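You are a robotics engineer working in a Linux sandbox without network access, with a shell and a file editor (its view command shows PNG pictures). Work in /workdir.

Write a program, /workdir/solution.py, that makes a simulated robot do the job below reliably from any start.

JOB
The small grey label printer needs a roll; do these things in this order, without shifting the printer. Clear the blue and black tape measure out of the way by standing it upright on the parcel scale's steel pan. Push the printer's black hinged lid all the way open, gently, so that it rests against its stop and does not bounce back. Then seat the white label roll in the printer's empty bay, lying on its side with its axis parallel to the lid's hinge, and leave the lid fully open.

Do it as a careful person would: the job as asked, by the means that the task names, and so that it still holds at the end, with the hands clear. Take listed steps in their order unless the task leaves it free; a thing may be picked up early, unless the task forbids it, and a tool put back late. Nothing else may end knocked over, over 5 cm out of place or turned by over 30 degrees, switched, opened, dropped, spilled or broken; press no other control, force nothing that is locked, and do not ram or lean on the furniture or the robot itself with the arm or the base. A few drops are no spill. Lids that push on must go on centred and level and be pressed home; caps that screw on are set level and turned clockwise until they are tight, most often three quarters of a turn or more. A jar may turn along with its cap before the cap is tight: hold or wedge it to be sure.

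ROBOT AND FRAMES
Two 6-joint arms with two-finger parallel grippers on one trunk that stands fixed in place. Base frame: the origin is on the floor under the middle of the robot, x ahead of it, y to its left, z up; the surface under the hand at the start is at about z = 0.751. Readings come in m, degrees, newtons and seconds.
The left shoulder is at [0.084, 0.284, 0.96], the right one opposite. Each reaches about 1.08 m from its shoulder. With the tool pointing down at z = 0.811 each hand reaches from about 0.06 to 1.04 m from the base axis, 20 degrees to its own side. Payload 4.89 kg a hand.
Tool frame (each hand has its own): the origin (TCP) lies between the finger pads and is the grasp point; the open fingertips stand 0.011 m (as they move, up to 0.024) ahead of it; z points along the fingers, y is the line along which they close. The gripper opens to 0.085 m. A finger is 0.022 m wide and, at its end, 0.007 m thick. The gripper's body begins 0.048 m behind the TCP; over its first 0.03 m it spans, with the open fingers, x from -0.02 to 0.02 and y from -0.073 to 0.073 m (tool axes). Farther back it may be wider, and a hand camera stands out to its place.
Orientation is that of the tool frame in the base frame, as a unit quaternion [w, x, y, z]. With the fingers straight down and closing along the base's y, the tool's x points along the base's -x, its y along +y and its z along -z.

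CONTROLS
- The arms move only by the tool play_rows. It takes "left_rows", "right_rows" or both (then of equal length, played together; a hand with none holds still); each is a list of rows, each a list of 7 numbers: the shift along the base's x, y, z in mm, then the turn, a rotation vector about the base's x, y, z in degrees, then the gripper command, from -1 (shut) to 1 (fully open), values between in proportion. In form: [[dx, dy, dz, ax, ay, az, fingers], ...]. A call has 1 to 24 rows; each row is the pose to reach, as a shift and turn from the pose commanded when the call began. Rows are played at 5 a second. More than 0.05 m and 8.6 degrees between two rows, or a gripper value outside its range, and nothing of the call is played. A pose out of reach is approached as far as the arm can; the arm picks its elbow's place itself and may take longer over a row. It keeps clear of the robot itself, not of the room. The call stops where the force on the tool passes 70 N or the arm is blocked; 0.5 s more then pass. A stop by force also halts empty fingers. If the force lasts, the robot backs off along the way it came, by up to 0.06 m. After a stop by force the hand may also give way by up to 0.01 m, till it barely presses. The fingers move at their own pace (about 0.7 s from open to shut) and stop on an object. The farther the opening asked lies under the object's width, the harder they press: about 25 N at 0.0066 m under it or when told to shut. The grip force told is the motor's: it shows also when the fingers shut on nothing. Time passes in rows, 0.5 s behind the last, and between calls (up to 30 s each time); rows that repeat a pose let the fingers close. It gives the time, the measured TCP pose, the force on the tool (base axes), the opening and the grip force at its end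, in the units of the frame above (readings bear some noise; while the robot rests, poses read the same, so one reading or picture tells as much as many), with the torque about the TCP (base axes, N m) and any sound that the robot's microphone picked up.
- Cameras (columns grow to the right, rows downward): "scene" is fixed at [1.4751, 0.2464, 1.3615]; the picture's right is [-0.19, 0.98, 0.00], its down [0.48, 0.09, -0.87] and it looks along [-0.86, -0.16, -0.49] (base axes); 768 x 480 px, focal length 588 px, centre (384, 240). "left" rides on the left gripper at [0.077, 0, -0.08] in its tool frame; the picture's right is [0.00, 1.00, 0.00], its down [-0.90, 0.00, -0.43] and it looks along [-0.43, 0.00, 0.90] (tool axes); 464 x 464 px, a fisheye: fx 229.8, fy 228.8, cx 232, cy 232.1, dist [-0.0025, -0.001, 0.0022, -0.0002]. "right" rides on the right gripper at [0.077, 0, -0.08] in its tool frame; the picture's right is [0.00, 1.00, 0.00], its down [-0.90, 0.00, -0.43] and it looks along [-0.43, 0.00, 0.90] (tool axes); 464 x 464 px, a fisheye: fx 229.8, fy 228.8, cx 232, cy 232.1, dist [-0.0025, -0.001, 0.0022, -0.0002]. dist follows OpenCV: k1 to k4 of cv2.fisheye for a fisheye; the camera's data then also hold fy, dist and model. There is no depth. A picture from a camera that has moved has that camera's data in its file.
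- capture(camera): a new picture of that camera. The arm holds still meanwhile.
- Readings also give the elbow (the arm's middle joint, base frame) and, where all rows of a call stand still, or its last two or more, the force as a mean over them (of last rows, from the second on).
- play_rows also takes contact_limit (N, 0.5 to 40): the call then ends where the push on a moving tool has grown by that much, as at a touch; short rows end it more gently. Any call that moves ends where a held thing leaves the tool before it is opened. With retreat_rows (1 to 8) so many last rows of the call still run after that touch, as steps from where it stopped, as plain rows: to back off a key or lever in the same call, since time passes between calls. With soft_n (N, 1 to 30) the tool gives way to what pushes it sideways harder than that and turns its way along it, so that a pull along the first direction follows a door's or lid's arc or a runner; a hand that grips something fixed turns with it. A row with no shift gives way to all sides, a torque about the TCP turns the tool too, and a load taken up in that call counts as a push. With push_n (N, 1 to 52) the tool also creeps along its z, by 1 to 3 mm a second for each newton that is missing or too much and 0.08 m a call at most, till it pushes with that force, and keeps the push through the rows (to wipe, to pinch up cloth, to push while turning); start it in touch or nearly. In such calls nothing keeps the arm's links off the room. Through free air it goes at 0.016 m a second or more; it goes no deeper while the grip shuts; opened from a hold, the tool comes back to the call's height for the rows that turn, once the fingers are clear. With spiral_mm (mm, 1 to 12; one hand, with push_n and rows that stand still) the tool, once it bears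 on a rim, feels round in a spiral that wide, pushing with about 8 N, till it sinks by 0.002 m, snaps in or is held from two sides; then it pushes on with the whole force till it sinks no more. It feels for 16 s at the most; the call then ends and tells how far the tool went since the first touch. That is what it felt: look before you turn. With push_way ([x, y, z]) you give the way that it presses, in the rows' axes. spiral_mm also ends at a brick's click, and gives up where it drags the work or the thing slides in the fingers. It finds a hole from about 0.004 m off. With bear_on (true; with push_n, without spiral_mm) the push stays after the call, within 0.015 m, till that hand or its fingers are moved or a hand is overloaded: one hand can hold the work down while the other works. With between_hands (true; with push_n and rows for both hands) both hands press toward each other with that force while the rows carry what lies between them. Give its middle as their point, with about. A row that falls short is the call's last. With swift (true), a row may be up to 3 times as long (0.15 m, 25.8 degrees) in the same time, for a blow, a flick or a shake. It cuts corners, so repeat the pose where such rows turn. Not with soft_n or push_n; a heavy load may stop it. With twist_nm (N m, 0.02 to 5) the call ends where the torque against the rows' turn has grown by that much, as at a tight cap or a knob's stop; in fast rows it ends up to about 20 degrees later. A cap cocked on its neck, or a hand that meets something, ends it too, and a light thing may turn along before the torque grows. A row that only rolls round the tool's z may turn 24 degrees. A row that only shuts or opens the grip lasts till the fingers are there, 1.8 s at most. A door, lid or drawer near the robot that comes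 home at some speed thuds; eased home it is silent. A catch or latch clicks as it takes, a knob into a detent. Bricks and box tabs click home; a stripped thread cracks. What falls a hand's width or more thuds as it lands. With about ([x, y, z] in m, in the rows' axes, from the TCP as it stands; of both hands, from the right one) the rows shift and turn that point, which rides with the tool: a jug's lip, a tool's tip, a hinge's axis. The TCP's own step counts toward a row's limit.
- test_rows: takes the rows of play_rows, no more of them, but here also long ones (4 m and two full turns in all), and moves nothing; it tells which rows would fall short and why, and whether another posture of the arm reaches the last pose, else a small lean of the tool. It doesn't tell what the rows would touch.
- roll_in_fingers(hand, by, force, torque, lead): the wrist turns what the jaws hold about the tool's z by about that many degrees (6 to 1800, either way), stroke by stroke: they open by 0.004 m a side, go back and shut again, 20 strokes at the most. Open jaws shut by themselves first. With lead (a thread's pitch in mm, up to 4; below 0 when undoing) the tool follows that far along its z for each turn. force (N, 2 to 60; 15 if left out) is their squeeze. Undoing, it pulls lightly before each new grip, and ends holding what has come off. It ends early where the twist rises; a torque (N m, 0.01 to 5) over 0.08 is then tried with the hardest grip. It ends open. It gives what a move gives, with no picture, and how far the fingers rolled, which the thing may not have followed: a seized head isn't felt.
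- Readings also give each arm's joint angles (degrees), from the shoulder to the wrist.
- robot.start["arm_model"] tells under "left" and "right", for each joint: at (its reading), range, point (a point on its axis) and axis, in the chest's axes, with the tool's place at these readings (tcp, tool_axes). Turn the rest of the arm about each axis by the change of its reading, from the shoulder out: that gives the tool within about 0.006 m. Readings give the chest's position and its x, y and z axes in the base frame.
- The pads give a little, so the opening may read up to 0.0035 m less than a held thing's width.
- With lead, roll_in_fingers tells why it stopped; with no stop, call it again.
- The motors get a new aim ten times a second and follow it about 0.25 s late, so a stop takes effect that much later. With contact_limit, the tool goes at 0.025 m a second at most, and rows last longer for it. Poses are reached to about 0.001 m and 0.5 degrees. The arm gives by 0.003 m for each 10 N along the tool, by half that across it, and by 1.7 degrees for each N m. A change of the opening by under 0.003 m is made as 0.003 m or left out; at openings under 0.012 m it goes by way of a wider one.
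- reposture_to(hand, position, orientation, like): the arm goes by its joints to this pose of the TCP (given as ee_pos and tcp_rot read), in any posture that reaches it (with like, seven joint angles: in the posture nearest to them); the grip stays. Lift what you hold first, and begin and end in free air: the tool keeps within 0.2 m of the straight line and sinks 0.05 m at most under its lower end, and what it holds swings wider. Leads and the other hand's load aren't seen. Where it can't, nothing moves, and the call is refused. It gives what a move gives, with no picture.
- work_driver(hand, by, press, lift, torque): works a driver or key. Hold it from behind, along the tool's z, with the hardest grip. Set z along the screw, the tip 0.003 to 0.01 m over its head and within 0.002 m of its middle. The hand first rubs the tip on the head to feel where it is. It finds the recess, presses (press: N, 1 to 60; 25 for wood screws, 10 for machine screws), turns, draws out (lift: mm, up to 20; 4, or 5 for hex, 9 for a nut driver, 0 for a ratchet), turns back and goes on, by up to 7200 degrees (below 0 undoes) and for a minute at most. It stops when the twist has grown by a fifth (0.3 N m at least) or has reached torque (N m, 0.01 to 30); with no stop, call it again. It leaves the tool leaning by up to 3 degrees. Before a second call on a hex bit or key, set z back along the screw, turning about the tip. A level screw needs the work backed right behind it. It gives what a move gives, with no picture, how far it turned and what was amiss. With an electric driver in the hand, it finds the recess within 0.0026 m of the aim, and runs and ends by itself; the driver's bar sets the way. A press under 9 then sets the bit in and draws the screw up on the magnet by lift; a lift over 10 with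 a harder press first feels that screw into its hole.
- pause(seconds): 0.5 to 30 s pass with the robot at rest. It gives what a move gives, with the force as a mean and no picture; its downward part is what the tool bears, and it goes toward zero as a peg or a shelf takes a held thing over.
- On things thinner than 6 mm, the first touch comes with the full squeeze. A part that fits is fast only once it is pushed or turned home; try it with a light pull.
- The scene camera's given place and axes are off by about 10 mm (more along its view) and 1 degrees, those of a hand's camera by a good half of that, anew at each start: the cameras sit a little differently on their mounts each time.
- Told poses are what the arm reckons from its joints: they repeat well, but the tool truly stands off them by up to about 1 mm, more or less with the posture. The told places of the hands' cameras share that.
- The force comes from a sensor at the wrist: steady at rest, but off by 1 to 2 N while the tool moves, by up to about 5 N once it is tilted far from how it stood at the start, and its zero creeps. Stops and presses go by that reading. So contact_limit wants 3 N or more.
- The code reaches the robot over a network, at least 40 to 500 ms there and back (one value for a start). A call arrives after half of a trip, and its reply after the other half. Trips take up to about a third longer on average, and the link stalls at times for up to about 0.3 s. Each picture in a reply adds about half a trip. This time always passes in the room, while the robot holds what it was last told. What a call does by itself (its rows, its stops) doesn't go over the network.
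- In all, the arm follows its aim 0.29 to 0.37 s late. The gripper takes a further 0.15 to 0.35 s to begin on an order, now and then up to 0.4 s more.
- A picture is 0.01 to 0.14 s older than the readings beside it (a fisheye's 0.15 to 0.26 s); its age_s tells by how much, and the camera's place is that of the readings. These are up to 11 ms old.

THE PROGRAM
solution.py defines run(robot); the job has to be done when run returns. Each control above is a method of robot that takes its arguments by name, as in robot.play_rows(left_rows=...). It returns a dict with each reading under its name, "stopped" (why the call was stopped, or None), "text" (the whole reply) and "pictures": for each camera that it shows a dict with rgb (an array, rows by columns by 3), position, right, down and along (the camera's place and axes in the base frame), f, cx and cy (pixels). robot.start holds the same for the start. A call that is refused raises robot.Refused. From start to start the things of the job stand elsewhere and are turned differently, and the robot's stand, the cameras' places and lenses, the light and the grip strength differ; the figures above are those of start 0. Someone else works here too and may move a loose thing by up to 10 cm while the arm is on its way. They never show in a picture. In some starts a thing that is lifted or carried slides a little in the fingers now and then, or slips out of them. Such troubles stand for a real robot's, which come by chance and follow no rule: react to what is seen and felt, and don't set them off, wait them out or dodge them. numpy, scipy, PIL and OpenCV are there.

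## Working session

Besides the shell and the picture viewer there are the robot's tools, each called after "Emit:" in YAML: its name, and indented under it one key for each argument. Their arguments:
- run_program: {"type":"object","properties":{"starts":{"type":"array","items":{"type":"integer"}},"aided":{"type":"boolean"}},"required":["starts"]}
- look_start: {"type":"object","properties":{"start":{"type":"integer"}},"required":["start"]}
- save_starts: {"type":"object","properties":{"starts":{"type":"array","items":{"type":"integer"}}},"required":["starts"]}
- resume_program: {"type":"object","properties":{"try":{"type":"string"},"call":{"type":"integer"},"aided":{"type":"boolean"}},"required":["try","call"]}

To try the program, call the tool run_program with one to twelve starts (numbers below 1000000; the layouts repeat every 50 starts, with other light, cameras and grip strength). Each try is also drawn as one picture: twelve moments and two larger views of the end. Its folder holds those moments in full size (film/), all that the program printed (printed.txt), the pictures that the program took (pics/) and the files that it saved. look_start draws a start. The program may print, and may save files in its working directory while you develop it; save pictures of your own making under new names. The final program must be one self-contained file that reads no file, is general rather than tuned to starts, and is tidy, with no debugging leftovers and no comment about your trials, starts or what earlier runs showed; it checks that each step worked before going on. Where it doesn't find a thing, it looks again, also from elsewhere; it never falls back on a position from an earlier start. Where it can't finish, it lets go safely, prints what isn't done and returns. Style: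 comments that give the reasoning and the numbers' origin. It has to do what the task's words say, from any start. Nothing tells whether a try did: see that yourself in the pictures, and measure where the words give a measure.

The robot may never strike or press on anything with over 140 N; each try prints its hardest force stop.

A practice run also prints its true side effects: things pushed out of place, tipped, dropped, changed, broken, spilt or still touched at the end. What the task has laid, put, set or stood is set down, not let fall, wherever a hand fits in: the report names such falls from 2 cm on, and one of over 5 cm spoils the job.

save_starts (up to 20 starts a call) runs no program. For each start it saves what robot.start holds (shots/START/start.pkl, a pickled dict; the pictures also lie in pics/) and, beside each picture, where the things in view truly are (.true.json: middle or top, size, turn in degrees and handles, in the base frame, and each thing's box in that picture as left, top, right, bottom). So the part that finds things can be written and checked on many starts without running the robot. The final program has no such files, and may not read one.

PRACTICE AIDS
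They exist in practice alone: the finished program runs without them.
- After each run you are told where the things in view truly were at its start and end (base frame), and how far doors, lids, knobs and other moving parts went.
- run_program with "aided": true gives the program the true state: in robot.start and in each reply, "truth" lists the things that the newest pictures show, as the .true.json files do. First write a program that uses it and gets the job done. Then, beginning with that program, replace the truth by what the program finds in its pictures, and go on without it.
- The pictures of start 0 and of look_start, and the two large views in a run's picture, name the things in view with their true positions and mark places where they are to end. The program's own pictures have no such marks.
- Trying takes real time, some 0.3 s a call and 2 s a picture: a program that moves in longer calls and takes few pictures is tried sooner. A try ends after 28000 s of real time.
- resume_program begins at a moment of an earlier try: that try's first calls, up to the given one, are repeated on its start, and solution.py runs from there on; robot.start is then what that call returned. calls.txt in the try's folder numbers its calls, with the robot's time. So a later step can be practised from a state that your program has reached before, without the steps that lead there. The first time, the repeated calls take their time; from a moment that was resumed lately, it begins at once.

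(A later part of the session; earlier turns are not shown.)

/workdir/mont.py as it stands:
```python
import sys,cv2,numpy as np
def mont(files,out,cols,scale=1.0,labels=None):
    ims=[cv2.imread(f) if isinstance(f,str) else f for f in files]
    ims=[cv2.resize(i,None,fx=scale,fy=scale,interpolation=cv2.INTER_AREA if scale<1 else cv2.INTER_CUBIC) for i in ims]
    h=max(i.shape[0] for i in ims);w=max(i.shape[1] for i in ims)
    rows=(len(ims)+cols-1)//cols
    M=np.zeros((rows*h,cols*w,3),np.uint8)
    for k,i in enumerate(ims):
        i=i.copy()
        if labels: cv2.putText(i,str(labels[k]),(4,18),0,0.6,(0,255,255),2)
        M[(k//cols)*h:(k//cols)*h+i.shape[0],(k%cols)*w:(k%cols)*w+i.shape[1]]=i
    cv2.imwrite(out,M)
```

Emit:
resume_program:
  try: "011_start22"
  call: 10
  aided: true

```text
start 22: the program ran to its end; ended at 192 s after 111 calls; force stops 0; side effects: printer lid was not taken as far as it goes; picture: runs/016_start22/film.png
truly, at the start (base frame, m): tape measure middle [0.876, 0.316, 0.909], turned -85.0 degrees; scale platter top [0.851, -0.018, 0.812], turned -85.0 degrees; printer lid middle [0.874, 0.316, 0.87], turned to -0.0 degrees (shut 0.0, open 100.0); label roll middle [0.516, 0.035, 0.791], turned -142.0 degrees; bench lamp switch middle [0.481, 0.518, 1.145], turned to 8.0 degrees (shut -8.0, open 8.0); daylight lamp box middle [0.581, -0.253, 0.864], turned -85.0 degrees; print button middle [0.758, 0.35, 0.879], slid to -0.0 (shut 0.0, open 0.003); printer switch middle [0.766, 0.261, 0.879], turned to -8.0 degrees (shut -8.0, open 8.0); short carton flap middle [0.836, -0.286, 1.049], turned to 120.0 degrees (shut 0.0, open 120.0); cleaning rag middle [0.367, 0.391, 0.753], its own corners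 [[0.224, 0.425, 0.752], [0.226, 0.422, 0.754], [0.479, 0.48, 0.754], [0.479, 0.482, 0.752]], 52% lying open; tare button middle [0.694, -0.094, 0.8], slid to -0.0 (shut 0.0, open 0.003); daylight lamp box middle [0.591, -0.388, 0.864], turned -80.0 degrees
truly, at the end (base frame, m): tape measure middle [0.823, 0.022, 0.846], turned 161.0 degrees; scale platter top [0.851, -0.018, 0.812], turned -85.0 degrees; printer lid middle [0.878, 0.314, 0.87], turned to -0.0 degrees (shut 0.0, open 100.0); label roll middle [0.516, 0.035, 0.791], turned -142.0 degrees; printer switch middle [0.77, 0.259, 0.879], turned to -8.0 degrees (shut -8.0, open 8.0); print button middle [0.761, 0.348, 0.879], slid to -0.0 (shut 0.0, open 0.003); label printer middle [0.796, 0.307, 0.815], turned -85.0 degrees; label printer cord middle [0.822, 0.46, 0.762]; label printer plug middle [0.795, 0.547, 0.824], turned 5.0 degrees; long carton flap middle [0.712, -0.563, 1.054], turned to 120.0 degrees (shut 0.0, open 120.0); parcel scale middle [0.821, -0.02, 0.783], turned -85.0 degrees; daylight lamp box middle [0.591, -0.388, 0.864], turned -80.0 degrees; daylight lamp box middle [0.606, -0.522, 0.864], turned -89.0 degrees; daylight lamp box middle [0.581, -0.253, 0.864], turned -85.0 degrees
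truly, parts that move: printer lid turns from 0 (shut) to 100 (open) degrees: -0 at the start, -0 to 2.6 on the way, -0 at the end; bench lamp switch turns from -8 (shut) to 8 (open) degrees: 8 at the start, 8 to 8 on the way, 8 at the end; print button slides from 0 (shut) to 3 (open) mm: -0 at the start, -0 to -0 on the way, -0 at the end; printer switch turns from -8 (shut) to 8 (open) degrees: -8 at the start, -8 to -8 on the way, -8 at the end; short carton flap turns from 0 (shut) to 120 (open) degrees: 120 at the start, -0.1 to 120 on the way, -0.1 at the end; tare button slides from 0 (shut) to 3 (open) mm: -0 at the start, -0 to -0 on the way, -0 at the end; scale switch turns from -8 (shut) to 8 (open) degrees: 8 at the start, 8 to 8 on the way, 8 at the end; long carton flap turns from 0 (shut) to 120 (open) degrees: -0.2 at the start, -0.2 to -0.2 on the way, -0.2 at the end
skew | 0.0096 | -0.0 [-3.  1. -0.] [ 0. -0.  0.] | 0.0 [-3.  2. -4.] [ 0. -0.  0.] | 0.4 [ 0.  2. -8.] [ 1. -1.  1.]
   after -0.0 [-0.  0. -0.] [ 1. -1.  0.]
skew4 | 0.0 | -0.0 [-2.  1. -1.] [ 0. -0.  0.] | -0.0 [-2.  1. -0.] [ 0. -0.  0.] | -0.0 [ 1.  0. -1.] [2. 1. 0.]
   after -0.0 [ 0.  1. -1.] [2. 1. 0.]
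skew30 | 0.0 | -0.0 [-1.  1.  1.] [0. 0. 0.] | -0.0 [-2.  1.  1.] [0. 0. 0.] | -0.0 [-0.  1. -0.] [2. 2. 0.]
   after -0.0 [ 0.  1. -0.] [2. 2. 0.]
end8 | 0.0608 | 0.0 [ 1. -1.  0.] [0. 0. 0.] | 0.0 [1. 1. 0.] [0. 0. 0.] | 1.3 [ 5.  2. -1.] [-1.  0.  2.]
   after 2.6 [0. 1. 0.] [0. 0. 0.]
end12 | 0.0605 | 0.0 [0. 1. 0.] [0. 1. 0.] | 0.0 [ 1. -1.  0.] [0. 1. 0.] | 1.3 [ 5. -2. -1.] [-2. -2.  2.]
   after 2.6 [0. 0. 0.] [-1. -2.  0.]
end12p | 0.06 | -0.0 [-1. -0. 10.] [ 1. -0.  0.] | -0.0 [-1. -1.  8.] [ 1. -0.  0.] | 0.6 [ 5. -3.  5.] [ 1. -1.  0.]
   after -0.0 [  2.  -0. -10.] [ 1. -1.  0.]
end20 | 0.0584 | -0.0 [-1. -1.  8.] [ 0. -0.  0.] | -0.0 [-1. -2.  8.] [ 0. -0.  0.] | 0.1 [ 3. -5.  5.] [ 0. -0.  0.]
   after -0.0 [  2.  -1. -14.] [ 0. -0.  0.]
```

```bash
cd /workdir && ls && ls src runs && cat build.sh && cat src/a_geom.py src/c_arm.py src/d_move.py
```

```text
build.sh
dev.py
mont.py
pics
rel.py
runs
shots
solution.py
src
start0
summ.py
summ2.py
t1.py
t10.py
t2.py
t3.py
t4.py
t5.py
t6.py
t7.py
t8.py
t9.py
v
runs:
003_start0
004_start39
005_start39
006_start1
006_start139
006_start21
006_start22
006_start39
006_start89
007_start39
008_start39
009_start39
010_start39
011_start22
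012_start22
013_start22
014_start12
014_start122
014_start26
014_start36
014_start51
014_start59
014_start6
014_start71
014_start72
014_start9
015_start22
016_start22

src:
a_geom.py
b_printer.py
b_see.py
c_arm.py
d_move.py
x1.py
x10.py
x2.py
x3.py
x4.py
x5.py
x6.py
x7.py
x8.py
x9.py
x_common.py
#!/bin/bash
cat src/a_geom.py src/c_arm.py src/d_move.py src/x_common.py src/$1.py > solution.py
import itertools

import cv2
import numpy as np
from scipy import ndimage, optimize
from scipy.spatial.transform import Rotation

X, Y, Z = np.eye(3)


# ---------------------------------------------------------------- geometry

def unit(v):
    return v / np.maximum(np.linalg.norm(v, axis=-1, keepdims=True), 1e-12)


def pose(rot=np.eye(3), at=(0, 0, 0)):
    out = np.eye(4)
    out[:3, :3], out[:3, 3] = rot, at
    return out


def shift(by):
    return pose(at=by)


def turn(axis, degrees):
    return pose(Rotation.from_rotvec(np.radians(degrees) * np.asarray(axis, float)).as_matrix())


def apply(frame, points):
    return np.asarray(points, float) @ frame[:3, :3].T + frame[:3, 3]


def inverse(frame):
    return np.linalg.inv(frame)


def turn_between(a, b):
    """Rotation vector (degrees, base axes) that takes pose a's attitude to pose b's."""
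    return Rotation.from_matrix(b[:3, :3] @ a[:3, :3].T).as_rotvec(degrees=True)


def line(a, b, step=0.04, step_turn=7.0):
    """Poses on the straight way from a (left out) to b."""
    by, rot = b[:3, 3] - a[:3, 3], turn_between(a, b)
    n = int(max(np.linalg.norm(by) / step, np.linalg.norm(rot) / step_turn)) + 1
    return [pose((turn(rot, k / n) @ a)[:3, :3], a[:3, 3] + by * k / n) for k in range(1, n + 1)]


def box_gap(points, frame, box):
    """Distance of points from a box (x0, x1, y0, y1, z0, z1) in that frame; below 0 inside."""
    local = (points - frame[:3, 3]) @ frame[:3, :3]
    out = np.maximum(np.array(box[0::2]) - local, local - np.array(box[1::2]))
    return np.linalg.norm(np.maximum(out, 0), axis=-1) + np.minimum(out.max(-1), 0)


# ---------------------------------------------------------------- the arm's shape and reach

# Balls (x, y, z, radius; tool frame) that cover the gripper, its camera and the last wrist link.
HAND_BALLS = np.array(
    [(0, s * 0.046, z, 0.013) for s in (-1, 1) for z in (0.0, -0.018)]
    + [(0, y, z, 0.024) for y in (-0.052, 0.052) for z in (-0.045, -0.075)]
    + [(0, 0, -0.07, 0.03), (0.085, 0, -0.095, 0.026), (-0.04, 0, -0.105, 0.034)]
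    + [(0, 0, z, 0.043) for z in (-0.11, -0.15, -0.19, -0.23, -0.26)])


class Arm:
    """Closed-form kinematics of one arm, in the elbow-up posture that it starts in.

    Three parallel joints swing in an upright plane that the first joint aims; the wrist stands
    out sideways from that plane. All lengths and signs are read from the robot's arm model.
    """

    def __init__(self, start, side):
        model = start["arm_model"][side]
        used = [0, 1, 3, 4, 5, 6]  # the third entry is a dummy joint
        point = np.array(model["point"])[used] + start["chest position"]
        axis = np.array(model["axis"])[used]
        across = axis[1]
        self.limits = np.array(model["range"])[used]
        self.base = point[0]
        self.sense = np.sign(axis[0, 2])  # the two arms are mirror images
        self.out = (point - self.base) @ across
        flat = point - np.outer(self.out, across)
        self.upper, self.fore = np.linalg.norm(np.diff(flat[1:4], axis=0), axis=1)
        self.wrist = abs((point[5] - point[4]) @ axis[4])
        self.hand = abs((np.array(model["tcp"]) + start["chest position"] - point[4]) @ axis[5])

    def _plane(self, tcp, tool_z):
        """Heading of the arm's plane, its normal, and the direction of the middle wrist link."""
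        centre = tcp - self.hand * tool_z - self.base
        span = np.maximum(np.hypot(centre[:, 0], centre[:, 1]), abs(self.out[4]) + 1e-6)
        heading = np.arctan2(centre[:, 1], centre[:, 0]) - np.arcsin(self.out[4] / span)
        across = np.stack([-np.sin(heading), np.cos(heading), 0 * heading], -1)
        return centre, heading, across, unit(np.cross(tool_z, across))

    def solve(self, poses):
        """For tool poses: joint angles, degrees left to the nearest limit, and covering balls."""
        poses = np.asarray(poses).reshape(-1, 4, 4)
        tool_x, tool_y, tool_z, tcp = (poses[:, :3, k] for k in range(4))
        centre, heading, across, link = self._plane(tcp, tool_z)
        ahead = np.cross(across, Z)
        inner = centre - self.wrist * link
        r, h = (inner * ahead).sum(-1), inner[:, 2]
        cos_elbow = (r * r + h * h - self.upper ** 2 - self.fore ** 2) / (2 * self.upper * self.fore)
        bend = np.arccos(np.clip(cos_elbow, -1, 1))
        lean = np.arctan2(r, h) - np.arctan2(self.fore * np.sin(bend), self.upper + self.fore * np.cos(bend))
        q = np.degrees(np.stack([
            self.sense * heading, lean, bend,
            lean + bend + np.arctan2(link[:, 2], (link * ahead).sum(-1)),
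            np.arccos(np.clip(self.sense * (tool_z * across).sum(-1), -1, 1)),
            self.sense * np.arctan2((tool_y * link).sum(-1), -(tool_x * link).sum(-1))], -1))
        spare = np.minimum(q - self.limits[:, 0], self.limits[:, 1] - q).min(-1)
        # The wrist is singular where the tool lies along the plane's normal: keep 20 degrees off.
        spare = np.minimum(spare, np.minimum(q[:, 4], 180 - q[:, 4]) - 20)
        spare = np.where(np.hypot(centre[:, 0], centre[:, 1]) > 0.22, spare, -90)

        elbow = self.base + self.upper * (np.sin(lean)[:, None] * ahead + np.cos(lean)[:, None] * Z)
        wrist2 = self.base + inner
        wrist1 = wrist2 + (self.out[3] - self.out[4]) * across
        outward = -np.sign(self.out[4]) * across
        balls = [(self.base + t * (elbow - self.base) + self.out[1] * across, 0.062) for t in np.linspace(0, 1, 7)]
        balls += [(elbow + t * (wrist1 - elbow), 0.039) for t in np.linspace(0, 1, 21)]
        balls += [(elbow - 0.02 * outward, 0.06), (wrist1 + 0.02 * outward, 0.045), ((wrist1 + wrist2) / 2, 0.042), (wrist2 - 0.02 * link, 0.045),
                  (wrist2 + 0.04 * link, 0.042)]
        hand = np.einsum("nij,kj->nki", poses[:, :3, :3], HAND_BALLS[:, :3]) + tcp[:, None]
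        centres = np.concatenate([hand, np.stack([c for c, _ in balls], 1)], 1)
        return q, spare, centres, np.r_[HAND_BALLS[:, 3], [radius for _, radius in balls]]

    def sweep(self, a, b, step=0.04):
        """Poses from a to b: the TCP goes straight and the last joint never passes its end stop."""
        rolls = self.solve([a, b])[0][:, 5] * self.sense
        t = np.linspace(0, 1, 121)[:, None]
        tcp = a[:3, 3] + t * (b[:3, 3] - a[:3, 3])
        tool_z = unit(a[:3, 2] + t * (b[:3, 2] - a[:3, 2]))
        way = self.rolled(tcp, tool_z, rolls[0] + t[:, 0] * (rolls[1] - rolls[0]))
        turns = Rotation.from_matrix(way[1:, :3, :3] @ way[:-1, :3, :3].transpose(0, 2, 1)).magnitude()
        effort = np.cumsum(np.maximum(np.degrees(turns) / 6.0, np.linalg.norm(np.diff(tcp, axis=0), axis=1) / step))
        marks = np.linspace(0, effort[-1], int(effort[-1]) + 2)[1:-1]
        return list(way[np.searchsorted(effort, marks) + 1]) + [b]

    def rolled(self, tcp, tool_z, roll):
        """Tool poses from their places, directions and last joint angles."""
        link = self._plane(tcp, tool_z)[3]
        roll = np.radians(roll)[:, None]
        tool_x = -np.cos(roll) * link - np.sin(roll) * np.cross(tool_z, link)
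        out = np.tile(np.eye(4), (len(tcp), 1, 1))
        out[:, :3] = np.stack([tool_x, np.cross(tool_z, tool_x), tool_z, tcp], -1)
        return out


# ---------------------------------------------------------------- moving

OPEN, SHUT = 1.0, -1.0
JAW = 0.085  # full opening


class Failed(Exception):
    """A step that cannot be finished."""


def jaws(width):
    """Gripper command for that opening."""
    return float(np.clip(2 * width / JAW - 1, SHUT, OPEN))


class Hand:
    """One arm with its gripper and camera. The room tells what it has to keep clear of."""

    def __init__(self, robot, side, room):
        self.robot, self.side, self.room = robot, side, room
        self.arm = Arm(robot.start, side)
        self.other = None
        self.grip = OPEN
        self.load = np.zeros((0, 4))  # balls round what it carries, tool frame
        self.read(robot.start)
        self.aim = self.pose

    def read(self, reply):
        side = self.side
        rot = Rotation.from_quat(np.roll(reply[side + "_tcp_rot"], -1)).as_matrix()
        self.pose = pose(rot, reply[side + "_ee_pos"])
        self.force = np.array(reply[side + "_force"])
        self.torque = np.array(reply[side + "_ft_torque"])
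        self.gap = reply[side + "_finger_gap"]
        self.reply = reply

    def play(self, poses, grip=None, **options):
        """Goes through these poses; returns why it was stopped, or None."""
        self.grip = self.grip if grip is None else grip
        for first in range(0, len(poses), 24):
            part = poses[first:first + 24]
            rows = [[*(1000 * (p[:3, 3] - self.aim[:3, 3])), *turn_between(self.aim, p), self.grip] for p in part]
            reply = self.robot.play_rows(**{self.side + "_rows": np.round(rows, 3).tolist()}, **options)
            self.read(reply)
            # A row out of reach is cut short without a stop being told, so compare for oneself.
            short = np.linalg.norm((self.pose - part[-1])[:3, 3]) > 0.012 and "soft_n" not in options
            stopped = reply["stopped"] or ("fell short" if short else None)
            self.aim = self.pose if stopped or "soft_n" in options else part[-1]
            if stopped:
                return stopped
        return None

    def set_grip(self, grip):
        self.play([self.aim] * 4, grip)

    def feel(self):
        """The force at rest, which is much steadier than that read in motion."""
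        self.read(self.robot.pause(seconds=0.5))
        return self.force

    def picture(self):
        return self.robot.capture(camera=self.side)["pictures"][self.side]

    def room_left(self, poses, touching=()):
        """For each pose, the least distance to anything in the room; below 0 also when out of reach.

        The fingers and their load may come near the things named in touching.
        """
        poses = np.asarray(poses).reshape(-1, 4, 4)
        _, spare, centres, radii = self.arm.solve(poses)
        load = np.einsum("nij,kj->nki", poses[:, :3, :3], self.load[:, :3]) + poses[:, None, :3, 3]
        centres, radii = np.concatenate([load, centres], 1), np.r_[self.load[:, 3], radii]
        gap = (spare - 4) * 0.002  # a degree of joint travel counts like 2 mm of room
        for name, frame, box in self.room.obstacles():
            skip = len(self.load) + 9 if name in touching else 0
            gap = np.minimum(gap, (box_gap(centres[:, skip:], frame, box) - radii[skip:]).min(1))
        _, _, others, other_radii = self.other.arm.solve(self.other.pose)
        apart = np.linalg.norm(centres[:, ::2, None] - others[0, ::2], axis=-1) - radii[::2, None] - other_radii[::2]
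        return np.minimum(gap, apart.min((1, 2)) - 0.03)

    def route(self, goal, start=None, step=0.04):
        """A clear way to the goal, or None. Two via poses are bent away from what is in the way."""
        start = self.aim if start is None else start
        needed = min(0.02, *(self.room_left([start, goal]) - 0.004))
        rolls = self.arm.solve([start, goal])[0][:, 5] * self.arm.sense
        t = np.array([[0.25], [0.75]])
        plain = np.c_[start[:3, 3] + t * (goal - start)[:3, 3], start[:3, 2] + t * (goal - start)[:3, 2],
                      rolls[0] + t * (rolls[1] - rolls[0])]

        def rate(vias):
            stops = [start, *self.arm.rolled(vias[:, :3], unit(vias[:, 3:6]), vias[:, 6]), goal]
            way = [p for a, b in zip(stops, stops[1:]) for p in self.arm.sweep(a, b, step)]
            left = self.room_left(way)
            return len(way) * step + 10 * np.maximum(0.04 - left, 0).sum() + 100 * max(needed - left.min(), 0), way, left.min()

        vias, best = plain, rate(plain)
        spread = np.array([0.08, 0.08, 0.08, 0.2, 0.2, 0.0, 25.0])
        dice = np.random.default_rng(0)
        for attempt in range(600):
            if best[2] > 0.035 or (attempt > 120 and best[2] >= needed):
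                break
            trial = vias + dice.normal(size=vias.shape) * spread * dice.uniform(0.2, 1.2) * (dice.random(vias.shape) < 0.5)
            rated = rate(trial)
            if rated[0] < best[0]:
                vias, best = trial, rated
        return best[1] if best[2] >= needed else None

    def travel(self, goal, grip=None, step=0.04):
        way = self.route(goal, step=step)
        if way is None:
            raise Failed("the %s arm finds no clear way" % self.side)
        return self.play(way, grip)
```

```bash
cd /workdir && cat src/b_see.py src/b_printer.py src/x_common.py dev.py
```

```text
# ---------------------------------------------------------------- pictures

class View:
    """A picture with its camera. mount is the camera's error (turn, shift; in its own axes)."""

    def __init__(self, picture, name, mount):
        self.name, self.mount = name, mount
        self.rgb = np.asarray(picture["rgb"], np.float32)
        self.smooth = cv2.GaussianBlur(self.rgb, (0, 0), 0.8)
        axes = np.array([picture[k] for k in ("right", "down", "along")]).T
        self.told = pose(Rotation.from_matrix(axes).as_matrix(), picture["position"])
        self.focal = np.array([picture["f"], picture.get("fy", picture["f"])])
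        self.centre = np.array([picture["cx"], picture["cy"]]) - 0.5
        self.dist = picture["dist"] if picture.get("model") == "fisheye" else None

    @property
    def camera(self):
        return self.told @ pose(Rotation.from_rotvec(self.mount[:3]).as_matrix(), self.mount[3:])

    @property
    def eye(self):
        return self.camera[:3, 3]

    def _stretch(self, angle):
        return 1 + sum(k * angle ** (2 * n + 2) for n, k in enumerate(self.dist))

    def project(self, points):
        camera = self.camera
        local = (points - camera[:3, 3]) @ camera[:3, :3]
        if self.dist is None:
            scale = 1 / np.maximum(local[..., 2:], 1e-3)
        else:
            off = np.linalg.norm(local[..., :2], axis=-1, keepdims=True) + 1e-12
            angle = np.arctan2(off, local[..., 2:])
            scale = angle * self._stretch(angle) / off
        return self.centre + self.focal * scale * local[..., :2]

    def rays(self, pixels):
        flat = (np.asarray(pixels, float) - self.centre) / self.focal
        off = np.linalg.norm(flat, axis=-1, keepdims=True) + 1e-12
        angle = np.arctan(off) if self.dist is None else off / self._stretch(off / self._stretch(off))
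        return np.concatenate([flat / off * np.sin(angle), np.cos(angle)], -1) @ self.camera[:3, :3].T

    def on_level(self, pixels, height):
        """Where the pixels' rays meet the level plane at that height."""
        rays, eye = self.rays(pixels), self.eye
        return eye + rays * (height - eye[2]) / np.minimum(rays[..., 2:], -1e-3)

    def inside(self, pixels):
        rows, columns = self.rgb.shape[:2]
        ok = (pixels > 1).all(-1) & (pixels < (columns - 2, rows - 2)).all(-1)
        return ok if self.dist is None else ok & (np.linalg.norm(pixels - self.centre, axis=-1) < 1.03 * self.focal[0])

    def sample(self, pixels, image=None):
        image = self.smooth if image is None else image
        at = np.moveaxis(pixels[..., ::-1], -1, 0)
        if image.ndim == 2:
            return ndimage.map_coordinates(image, at, order=1, mode="nearest")
        return np.stack([self.sample(pixels, image[..., k]) for k in range(image.shape[2])], -1)

    def colour(self, points):
        return self.sample(self.project(points))

    def tint(self, channel):
        """How far that colour channel stands over the other two, as a share of it."""
        others = np.delete(self.smooth, channel, -1).max(-1)
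        return (self.smooth[..., channel] - others) / (self.smooth[..., channel] + 15)


def blobs(mask, least):
    """The middles and areas (pixels) of the convex hulls of the mask's patches."""
    found = []
    for outline in cv2.findContours(mask.astype(np.uint8), cv2.RETR_LIST, cv2.CHAIN_APPROX_NONE)[0]:
        m = cv2.moments(cv2.convexHull(outline))
        if m["m00"] >= least and cv2.contourArea(outline, oriented=True) <= 0:  # not a hole
            found.append((np.array([m["m10"], m["m01"]]) / m["m00"], m["m00"]))
    return found


def grid(xs, ys, z):
    return np.array([(x, y, z) for x in xs for y in ys])


def find_edge(view, image, points, darkward, reach):
    """Near each of a row of points: the pixel where the image falls most steeply, going darkward.

    Also tells which of them are sure, and the image's level on the bright side.
    """
    pixels = view.project(points)
    normal = unit(np.gradient(pixels, axis=0)[:, ::-1] * (1, -1))
    normal *= np.sign(((view.project(points + 0.001 * darkward) - pixels) * normal).sum(-1, keepdims=True))
    offsets = np.arange(-reach - 1, reach + 1.01, 0.25)
    track = pixels[:, None] + offsets[:, None] * normal[:, None]
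    level = view.sample(track, image)
    fall = -4 * ndimage.gaussian_filter1d(level, 2.5, axis=1, order=1, mode="nearest")
    peak = fall.argmax(1)
    sure = (fall.max(1) > 0.035 * level[:, 0] + 1) & (abs(offsets[peak]) < reach) & view.inside(track).all(1)
    return track[np.arange(len(peak)), peak], sure, level[:, 0]


def line_misses(view, ends, pixels):
    """By how many pixels these lie off the straight line through the two points."""
    return view.rays(pixels) @ unit(np.cross(*(ends - view.eye))) * view.focal[0]


def robust_fit(misses, first):
    return optimize.least_squares(misses, first, loss="cauchy", f_scale=0.8, x_scale=0.002, max_nfev=40)


# The hand camera in the tool frame, from the robot's description.
CAMERA = pose(np.c_[Y, (-0.9025, 0, -0.4307), (-0.4307, 0, 0.9025)], (0.077, 0, -0.08))
MOUNT_SPREAD = np.array([0.007] * 3 + [0.004] * 3)  # how far off it may sit (rad, m)

# Straight stretches of the open gripper's outline as its camera sees it (one half; tool frame, mm):
# both ends, and the side on which the black gripper lies.
GRIPPER_OUTLINE = np.array([
    [(-11, 42.6, 11), (-11, 42.6, -26.5), (0, 1, 0)],
    [(11, 42.6, 11), (-11, 42.6, 11), (0, 1, 0)],
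    [(11, 42.6, 11), (11, 50, 11), (0, 0, -1)],
    [(13.5, 71.8, -45.7), (13.5, 69.2, -65.2), (0, -1, 0)],
    [(10, 8.8, -48.3), (10, 15, -48.3), (0, 0, -1)],
    [(7.5, 60.3, -31.4), (7.5, 66.7, -33.7), (0, 0, -1)],
    [(25, 15.4, -57.9), (25, 18.5, -60.6), (0, 0, -1)],
])


def hand_mount(picture):
    """How a hand camera sits on its mount, from where the open gripper shows in its picture."""
    view = View(picture, "", np.zeros(6))
    view.told = CAMERA
    outline = np.r_[GRIPPER_OUTLINE, GRIPPER_OUTLINE * (1, -1, 1)]
    ends, darkward = outline[:, :2] / 1000, outline[:, 2]
    points = np.linspace(ends[:, 0], ends[:, 1], 10, axis=1)[:, 1:-1]
    image = view.smooth.max(-1)
    # Coarse: of all shifts of the camera, the one that puts the outline on the best contrast.
    logged = np.log(np.minimum(image, 90) + 10)
    shifts = np.array(list(itertools.product(np.arange(-0.011, 0.0111, 0.001), repeat=3)))
    moved = points - (shifts @ CAMERA[:3, :3].T)[:, None, None]
    contrast = sum(s * view.sample(view.project(moved - s * 0.0011 * darkward[:, None]), logged) for s in (1, -1))
    view.mount[3:] = shifts[np.clip(contrast, -0.6, 0.6).sum((1, 2)).argmax()]
    for reach in (4, 2.5):
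        found = [find_edge(view, image, p, d, reach) for p, d in zip(points, darkward)]

        def misses(mount):
            view.mount = mount
            return np.concatenate([line_misses(view, e, f[0][f[1]]) for e, f in zip(ends, found)] + [0.4 * mount / MOUNT_SPREAD])

        view.mount = robust_fit(misses, view.mount).x
    return view.mount


# ---------------------------------------------------------------- finding the printer

BENCH_Z = 0.751  # about; the fit finds the true height
HINGE_UP = 0.118
TOP_Z, TOP_FRONT, TOP_REAR, TOP_HALF = 0.0055, -0.21, -0.1225, 0.0847
KEYS = np.array([(-0.175, -0.045, 0.0095), (-0.175, 0.045, 0.009)])  # the red switch, the green button


def key_blobs(view):
    return blobs(view.tint(0) > 0.27, 3), blobs(view.tint(1) > 0.085, 3)


def spot_printer(view):
    """A first guess of the printer's frame, and its merit: a red and a green key on a white top before a dark lid."""
    reds, greens = ([view.on_level(c, BENCH_Z + HINGE_UP + KEYS[0, 2]) for c, _ in found] for found in key_blobs(view))
    white = np.r_[grid((-0.145, -0.135), np.linspace(-0.065, 0.065, 7), TOP_Z), grid((-0.19, -0.175, -0.16), (-0.012, 0, 0.012), TOP_Z)]
    dark = grid((-0.10, -0.07, -0.04), (-0.06, -0.03, 0, 0.03, 0.06), TOP_Z)
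    best = None, 0
    for red, green in itertools.product(reds, greens):
        if abs(np.linalg.norm(green - red) - 0.09) > 0.014:
            continue
        along = unit(green - red)
        frame = pose(np.c_[np.cross(along, Z), along, Z], (red + green) / 2) @ shift(-KEYS.mean(0))
        top, lid = (view.colour(apply(frame, p)) for p in (white, dark))
        level = np.percentile(top.min(-1), 75)
        merit = min(np.mean((top.min(-1) > 0.72 * top.max(-1)) & (top.min(-1) > max(0.75 * level, 50))),
                    np.mean(lid.mean(-1) < 0.7 * level))
        if merit > max(best[1], 0.55):
            best = frame, merit
    return best


def printer_marks(view, frame, slack):
    """What a view shows of the printer within slack (m) of that frame: its keys and its white top's edges."""
    scale = view.focal[0] / np.linalg.norm(apply(frame, KEYS.mean(0)) - view.eye)
    keys = []
    for key, found in zip(KEYS, key_blobs(view)):
        at = view.project(apply(frame, key))
        near = [(area, c) for c, area in found if np.linalg.norm(c - at) < scale * (slack + 0.004) + 1]
        if near and view.inside(at + 0.018 * scale * unit(at - view.centre)):
            keys.append((key, max(near, key=lambda n: n[0])[1]))
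    corners = np.array([(TOP_FRONT, -TOP_HALF, TOP_Z), (TOP_REAR, -TOP_HALF, TOP_Z), (TOP_REAR, TOP_HALF, TOP_Z), (TOP_FRONT, TOP_HALF, TOP_Z)])
    edges = []
    if slack < 0.01:
        for a, b in zip(corners, np.roll(corners, -1, 0)):
            points = apply(frame, np.linspace(a, b, 16)[1:-1])
            outward = frame[:3, :3] @ np.cross(unit(b - a), Z)
            pixels, sure, bright = find_edge(view, view.smooth.min(-1), points, outward, max(slack * scale, 2.5))
            sure &= bright > 0.7 * np.percentile(bright, 80)  # not where something hides the white
            if sure.sum() > 3:
                edges.append((a, b, pixels[sure]))
    return keys, edges


def printer_misses(view, frame, marks):
    """By how many pixels the marks miss a printer that stands in that frame."""
    keys, edges = marks
    out = [1.5 * (view.project(apply(frame, key)) - pixel) for key, pixel in keys]
    out += [line_misses(view, apply(frame, [a, b]), pixels) for a, b, pixels in edges]
    return np.concatenate(out) if out else np.zeros(0)


np.set_printoptions(precision=4,suppress=True,linewidth=200)
FIX=[('post',(-0.395,-0.36,0.224,0.252,-0.12,1.5)),('post',(-0.433,-0.395,0.209,0.267,0.232,0.32)),('carton',(0.06,0.30,-0.635,-0.165,-0.118,0.133)),
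 ('carton',(-0.34,0.03,-1.15,-0.56,-0.115,0.235)),('boxes',(-0.45,-0.36,-1.1,-0.484,-0.118,0.11)),('printer',(-0.215,0.005,-0.085,0.085,-0.115,0.014)),('socket',(-0.175,-0.065,0.215,0.31,-0.115,0.02)),('bench',(-0.78,0.42,-2,0.33,-0.2,-0.115))]
class Room:
    extra=[]
    def obstacles(self): return [(n,self.F,b) for n,b in FIX+self.extra]
LM={'tape measure':(-0.060,0),'bench lamp switch':(-0.4355,0.238),'print button':(-0.175,0.045),'printer switch':(-0.175,-0.045),'short carton flap':(-0.155,-0.596),'cleaning rag':(-0.56,0.121),'printer lid':(-0.0615,0)}
def true_frame(things):
    T={t['name']:t for t in things}; a=[(0,0),(-0.1115,0)]; b=[T['printer lid']['pivot'][:2],T['printer lid']['handles'][0][:2]]
    for k,v in LM.items():
        if k in T: a.append(v); b.append(T[k]['centre'][:2])
    a=np.array(a);b=np.array(b); A=(a-a.mean(0))@[1,1j];B=(b-b.mean(0))@[1,1j]
    y=np.angle((B*A.conj()).sum()); F=np.eye(4); F[:2,:2]=[[np.cos(y),-np.sin(y)],[np.sin(y),np.cos(y)]]
    F[:2,3]=b.mean(0)-F[:2,:2]@a.mean(0); F[2,3]=T['printer lid']['pivot'][2]
    return F
DOWN=turn(Y,180)
CAM=pose(np.array([[0,1,0],[-0.902,0,-0.4317],[-0.4317,0,0.902]]).T,(0.077,0,-0.08))
def setup(robot,F=None):
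    room=Room(); tr=robot.start.get('truth'); 
    room.F=true_frame(tr['things'] if isinstance(tr,dict) else tr) if F is None else F
    L,R=Hand(robot,'left',room),Hand(robot,'right',room); L.other=R;R.other=L
    return room,L,R
def rep(h,tag=''):
    P=inverse(h.room.F)@h.pose
    print(tag,'t',h.reply['time_s'],'stop',h.reply['stopped'],'pos',P[:3,3],'err',(h.pose-h.aim)[:3,3],turn_between(h.aim,h.pose).round(2),'F',h.force@h.room.F[:3,:3],'T',h.torque,'gap',h.gap,h.reply[h.side+'_finger_force'])
def lid(robot,cam='scene'):
    r=robot.capture(camera=cam); tr=r['truth']; tr=tr['things'] if isinstance(tr,dict) else tr
    print('    ',[(t['name'],t.get('now'),t.get('pivot',t.get('centre')),t.get('yaw')) for t in tr if t['name'] in('printer lid','tape measure','label roll')])
def tip(w): return 0.011+np.sqrt(0.0571**2-(w/2-0.005)**2)-0.0435
def go(h,G,step=0.02,touch=('printer','tape'),**k):
    w=line(h.aim,G,step); m=h.room_left(w,touch).min()
    assert m>-0.004,m
    return h.play(w,**k)
def ang(r):
    tr=r['truth']; tr=tr['things'] if isinstance(tr,dict) else tr
    return [t['now'] for t in tr if t['name']=='printer lid']
def extra(r): return [l for l in r['text'].split('\n') if not l.startswith(('left','right','chest','time'))]
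F39=np.array([[0.99979, 0.02052, 0.0, 0.94901], [-0.02052, 0.99979, 0.0, 0.2415], [0.0, 0.0, 1.0, 0.862], [0.0, 0.0, 0.0, 1.0]])
def thing(r,n):
    t=[t for t in r['truth'] if t['name']==n]; return t[0] if t else {}
F22=np.array([[0.995823, -0.091302, 0.0, 0.935847], [0.091302, 0.995823, 0.0, 0.321365], [0.0, 0.0, 1.0, 0.869], [0.0, 0.0, 0.0, 1.0]])
import json,pickle,glob,os,numpy as np,cv2
from mont import mont
np.set_printoptions(precision=4,suppress=True,linewidth=200)
def load_pic(png):
    d=json.load(open(png[:-4]+'.json'))
    d={k:(np.array(v) if isinstance(v,list) else v) for k,v in d.items()}
    d['rgb']=cv2.imread(png)[:,:,::-1].copy()
    return d
def truth(s):
    T={}
    for c in ['scene','left','right']:
        for t in json.load(open(f'shots/{s}/pics/000_{c}.true.json'))['things']:
            T[t['name']]=t
    return T
LM={'tape measure':(-0.060,0),'bench lamp switch':(-0.4355,0.238),'print button':(-0.175,0.045),'printer switch':(-0.175,-0.045),'short carton flap':(-0.155,-0.596),'cleaning rag':(-0.56,0.121),'printer lid':(-0.0615,0)}
def true_frame(s):
    T=truth(s%50); a=[(0,0),(-0.1115,0)]; b=[T['printer lid']['pivot'][:2],T['printer lid']['handles'][0][:2]]
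    for k,v in LM.items():
        if k in T: a.append(v); b.append(T[k]['centre'][:2])
    a=np.array(a);b=np.array(b); A=(a-a.mean(0))@[1,1j];B=(b-b.mean(0))@[1,1j]
    y=np.angle((B*A.conj()).sum()); F=np.eye(4); F[:2,:2]=[[np.cos(y),-np.sin(y)],[np.sin(y),np.cos(y)]]
    F[:2,3]=b.mean(0)-F[:2,:2]@a.mean(0); F[2,3]=T['printer lid']['pivot'][2]
    return F
def proj(pic,P):
    Q=(np.asarray(P,float)-pic['position'])@np.array([pic['right'],pic['down'],pic['along']]).T
    if pic.get('model')=='fisheye':
        r=np.hypot(Q[...,0],Q[...,1])+1e-12; t=np.arctan2(r,Q[...,2]); k=pic['dist']
        s=t*(1+k[0]*t**2+k[1]*t**4+k[2]*t**6+k[3]*t**8)/r
    else: s=1/np.maximum(Q[...,2],1e-3)
    return np.stack([pic['cx']+pic['f']*s*Q[...,0],pic['cy']+pic.get('fy',pic['f'])*s*Q[...,1]],-1)
def ray(pic,uv):
    uv=np.asarray(uv,float); x=(uv[...,0]-pic['cx'])/pic['f'];y=(uv[...,1]-pic['cy'])/pic.get('fy',pic['f'])
    if pic.get('model')=='fisheye':
        r=np.hypot(x,y)+1e-12;t=r.copy();k=pic['dist']
        for _ in range(5): t=r/(1+k[0]*t**2+k[1]*t**4+k[2]*t**6+k[3]*t**8)
        d=np.stack([x/r*np.sin(t),y/r*np.sin(t),np.cos(t)],-1)
    else: d=np.stack([x,y,np.ones_like(x)],-1); d/=np.linalg.norm(d,axis=-1,keepdims=True)
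    return d@np.array([pic['right'],pic['down'],pic['along']])
def box_edges(b):
    lo,hi=np.array(b[0::2]),np.array(b[1::2]); E=[]
    for a in range(3):
        for i in (0,1):
            for j in (0,1):
                p=lo.copy(); o=[k for k in range(3) if k!=a]
                p[o[0]]=(lo,hi)[i][o[0]];p[o[1]]=(lo,hi)[j][o[1]]; q=p.copy();q[a]=hi[a];E.append((p,q))
    return E
def draw(pic,F,boxes=(),sc=2,edges=(),col=(0,255,255),im=None):
    if im is None: im=cv2.resize(pic['rgb'][:,:,::-1],None,fx=sc,fy=sc,interpolation=cv2.INTER_CUBIC)
    for p,q in [e for b in boxes for e in box_edges(b)]+list(edges):
        P=np.linspace(p,q,30)@F[:3,:3].T+F[:3,3]
        ok=(P-pic['position'])@pic['along']>0.02
        if ok.sum()<2: continue
        uv=(proj(pic,P[ok])+0.5)*sc-0.5
        cv2.polylines(im,[np.round(uv*16).astype(np.int32)],False,col,1,cv2.LINE_AA,4)
    return im
def start(s): return pickle.load(open(f'shots/{s}/start.pkl','rb'))
def ortho(pic,F,u0,u1,v0,v1,z,res):
    U,V=np.meshgrid(np.arange(u0,u1,res),np.arange(v0,v1,res),indexing='ij')
    P=np.stack([U,V,U*0+z],-1)@F[:3,:3].T+F[:3,3]
    uv=proj(pic,P).astype(np.float32)
    return cv2.remap(pic['rgb'][:,:,::-1].copy(),uv[...,0],uv[...,1],cv2.INTER_CUBIC)
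def gam(im,g=0.6): return (255*(im/255.)**g).astype(np.uint8)
def vdraw(v,F,boxes=(),sc=3,edges=(),col=(0,0,255),im=None,g=0.6,pts=()):
    if im is None: im=cv2.resize(gam(v.rgb[:,:,::-1],g),None,fx=sc,fy=sc,interpolation=cv2.INTER_CUBIC)
    for p,q in [e for b in boxes for e in box_edges(b)]+list(edges):
        P=np.linspace(p,q,30)@F[:3,:3].T+F[:3,3]
        uv=(v.project(P)+0.5)*sc-0.5
        cv2.polylines(im,[np.round(uv*16).astype(np.int32)],False,col,1,cv2.LINE_AA,4)
    for p in pts:
        cv2.circle(im,tuple(np.round(((np.array(p)+.5)*sc-.5)*16).astype(int)),24,col,-1,cv2.LINE_AA,4)
    return im
```

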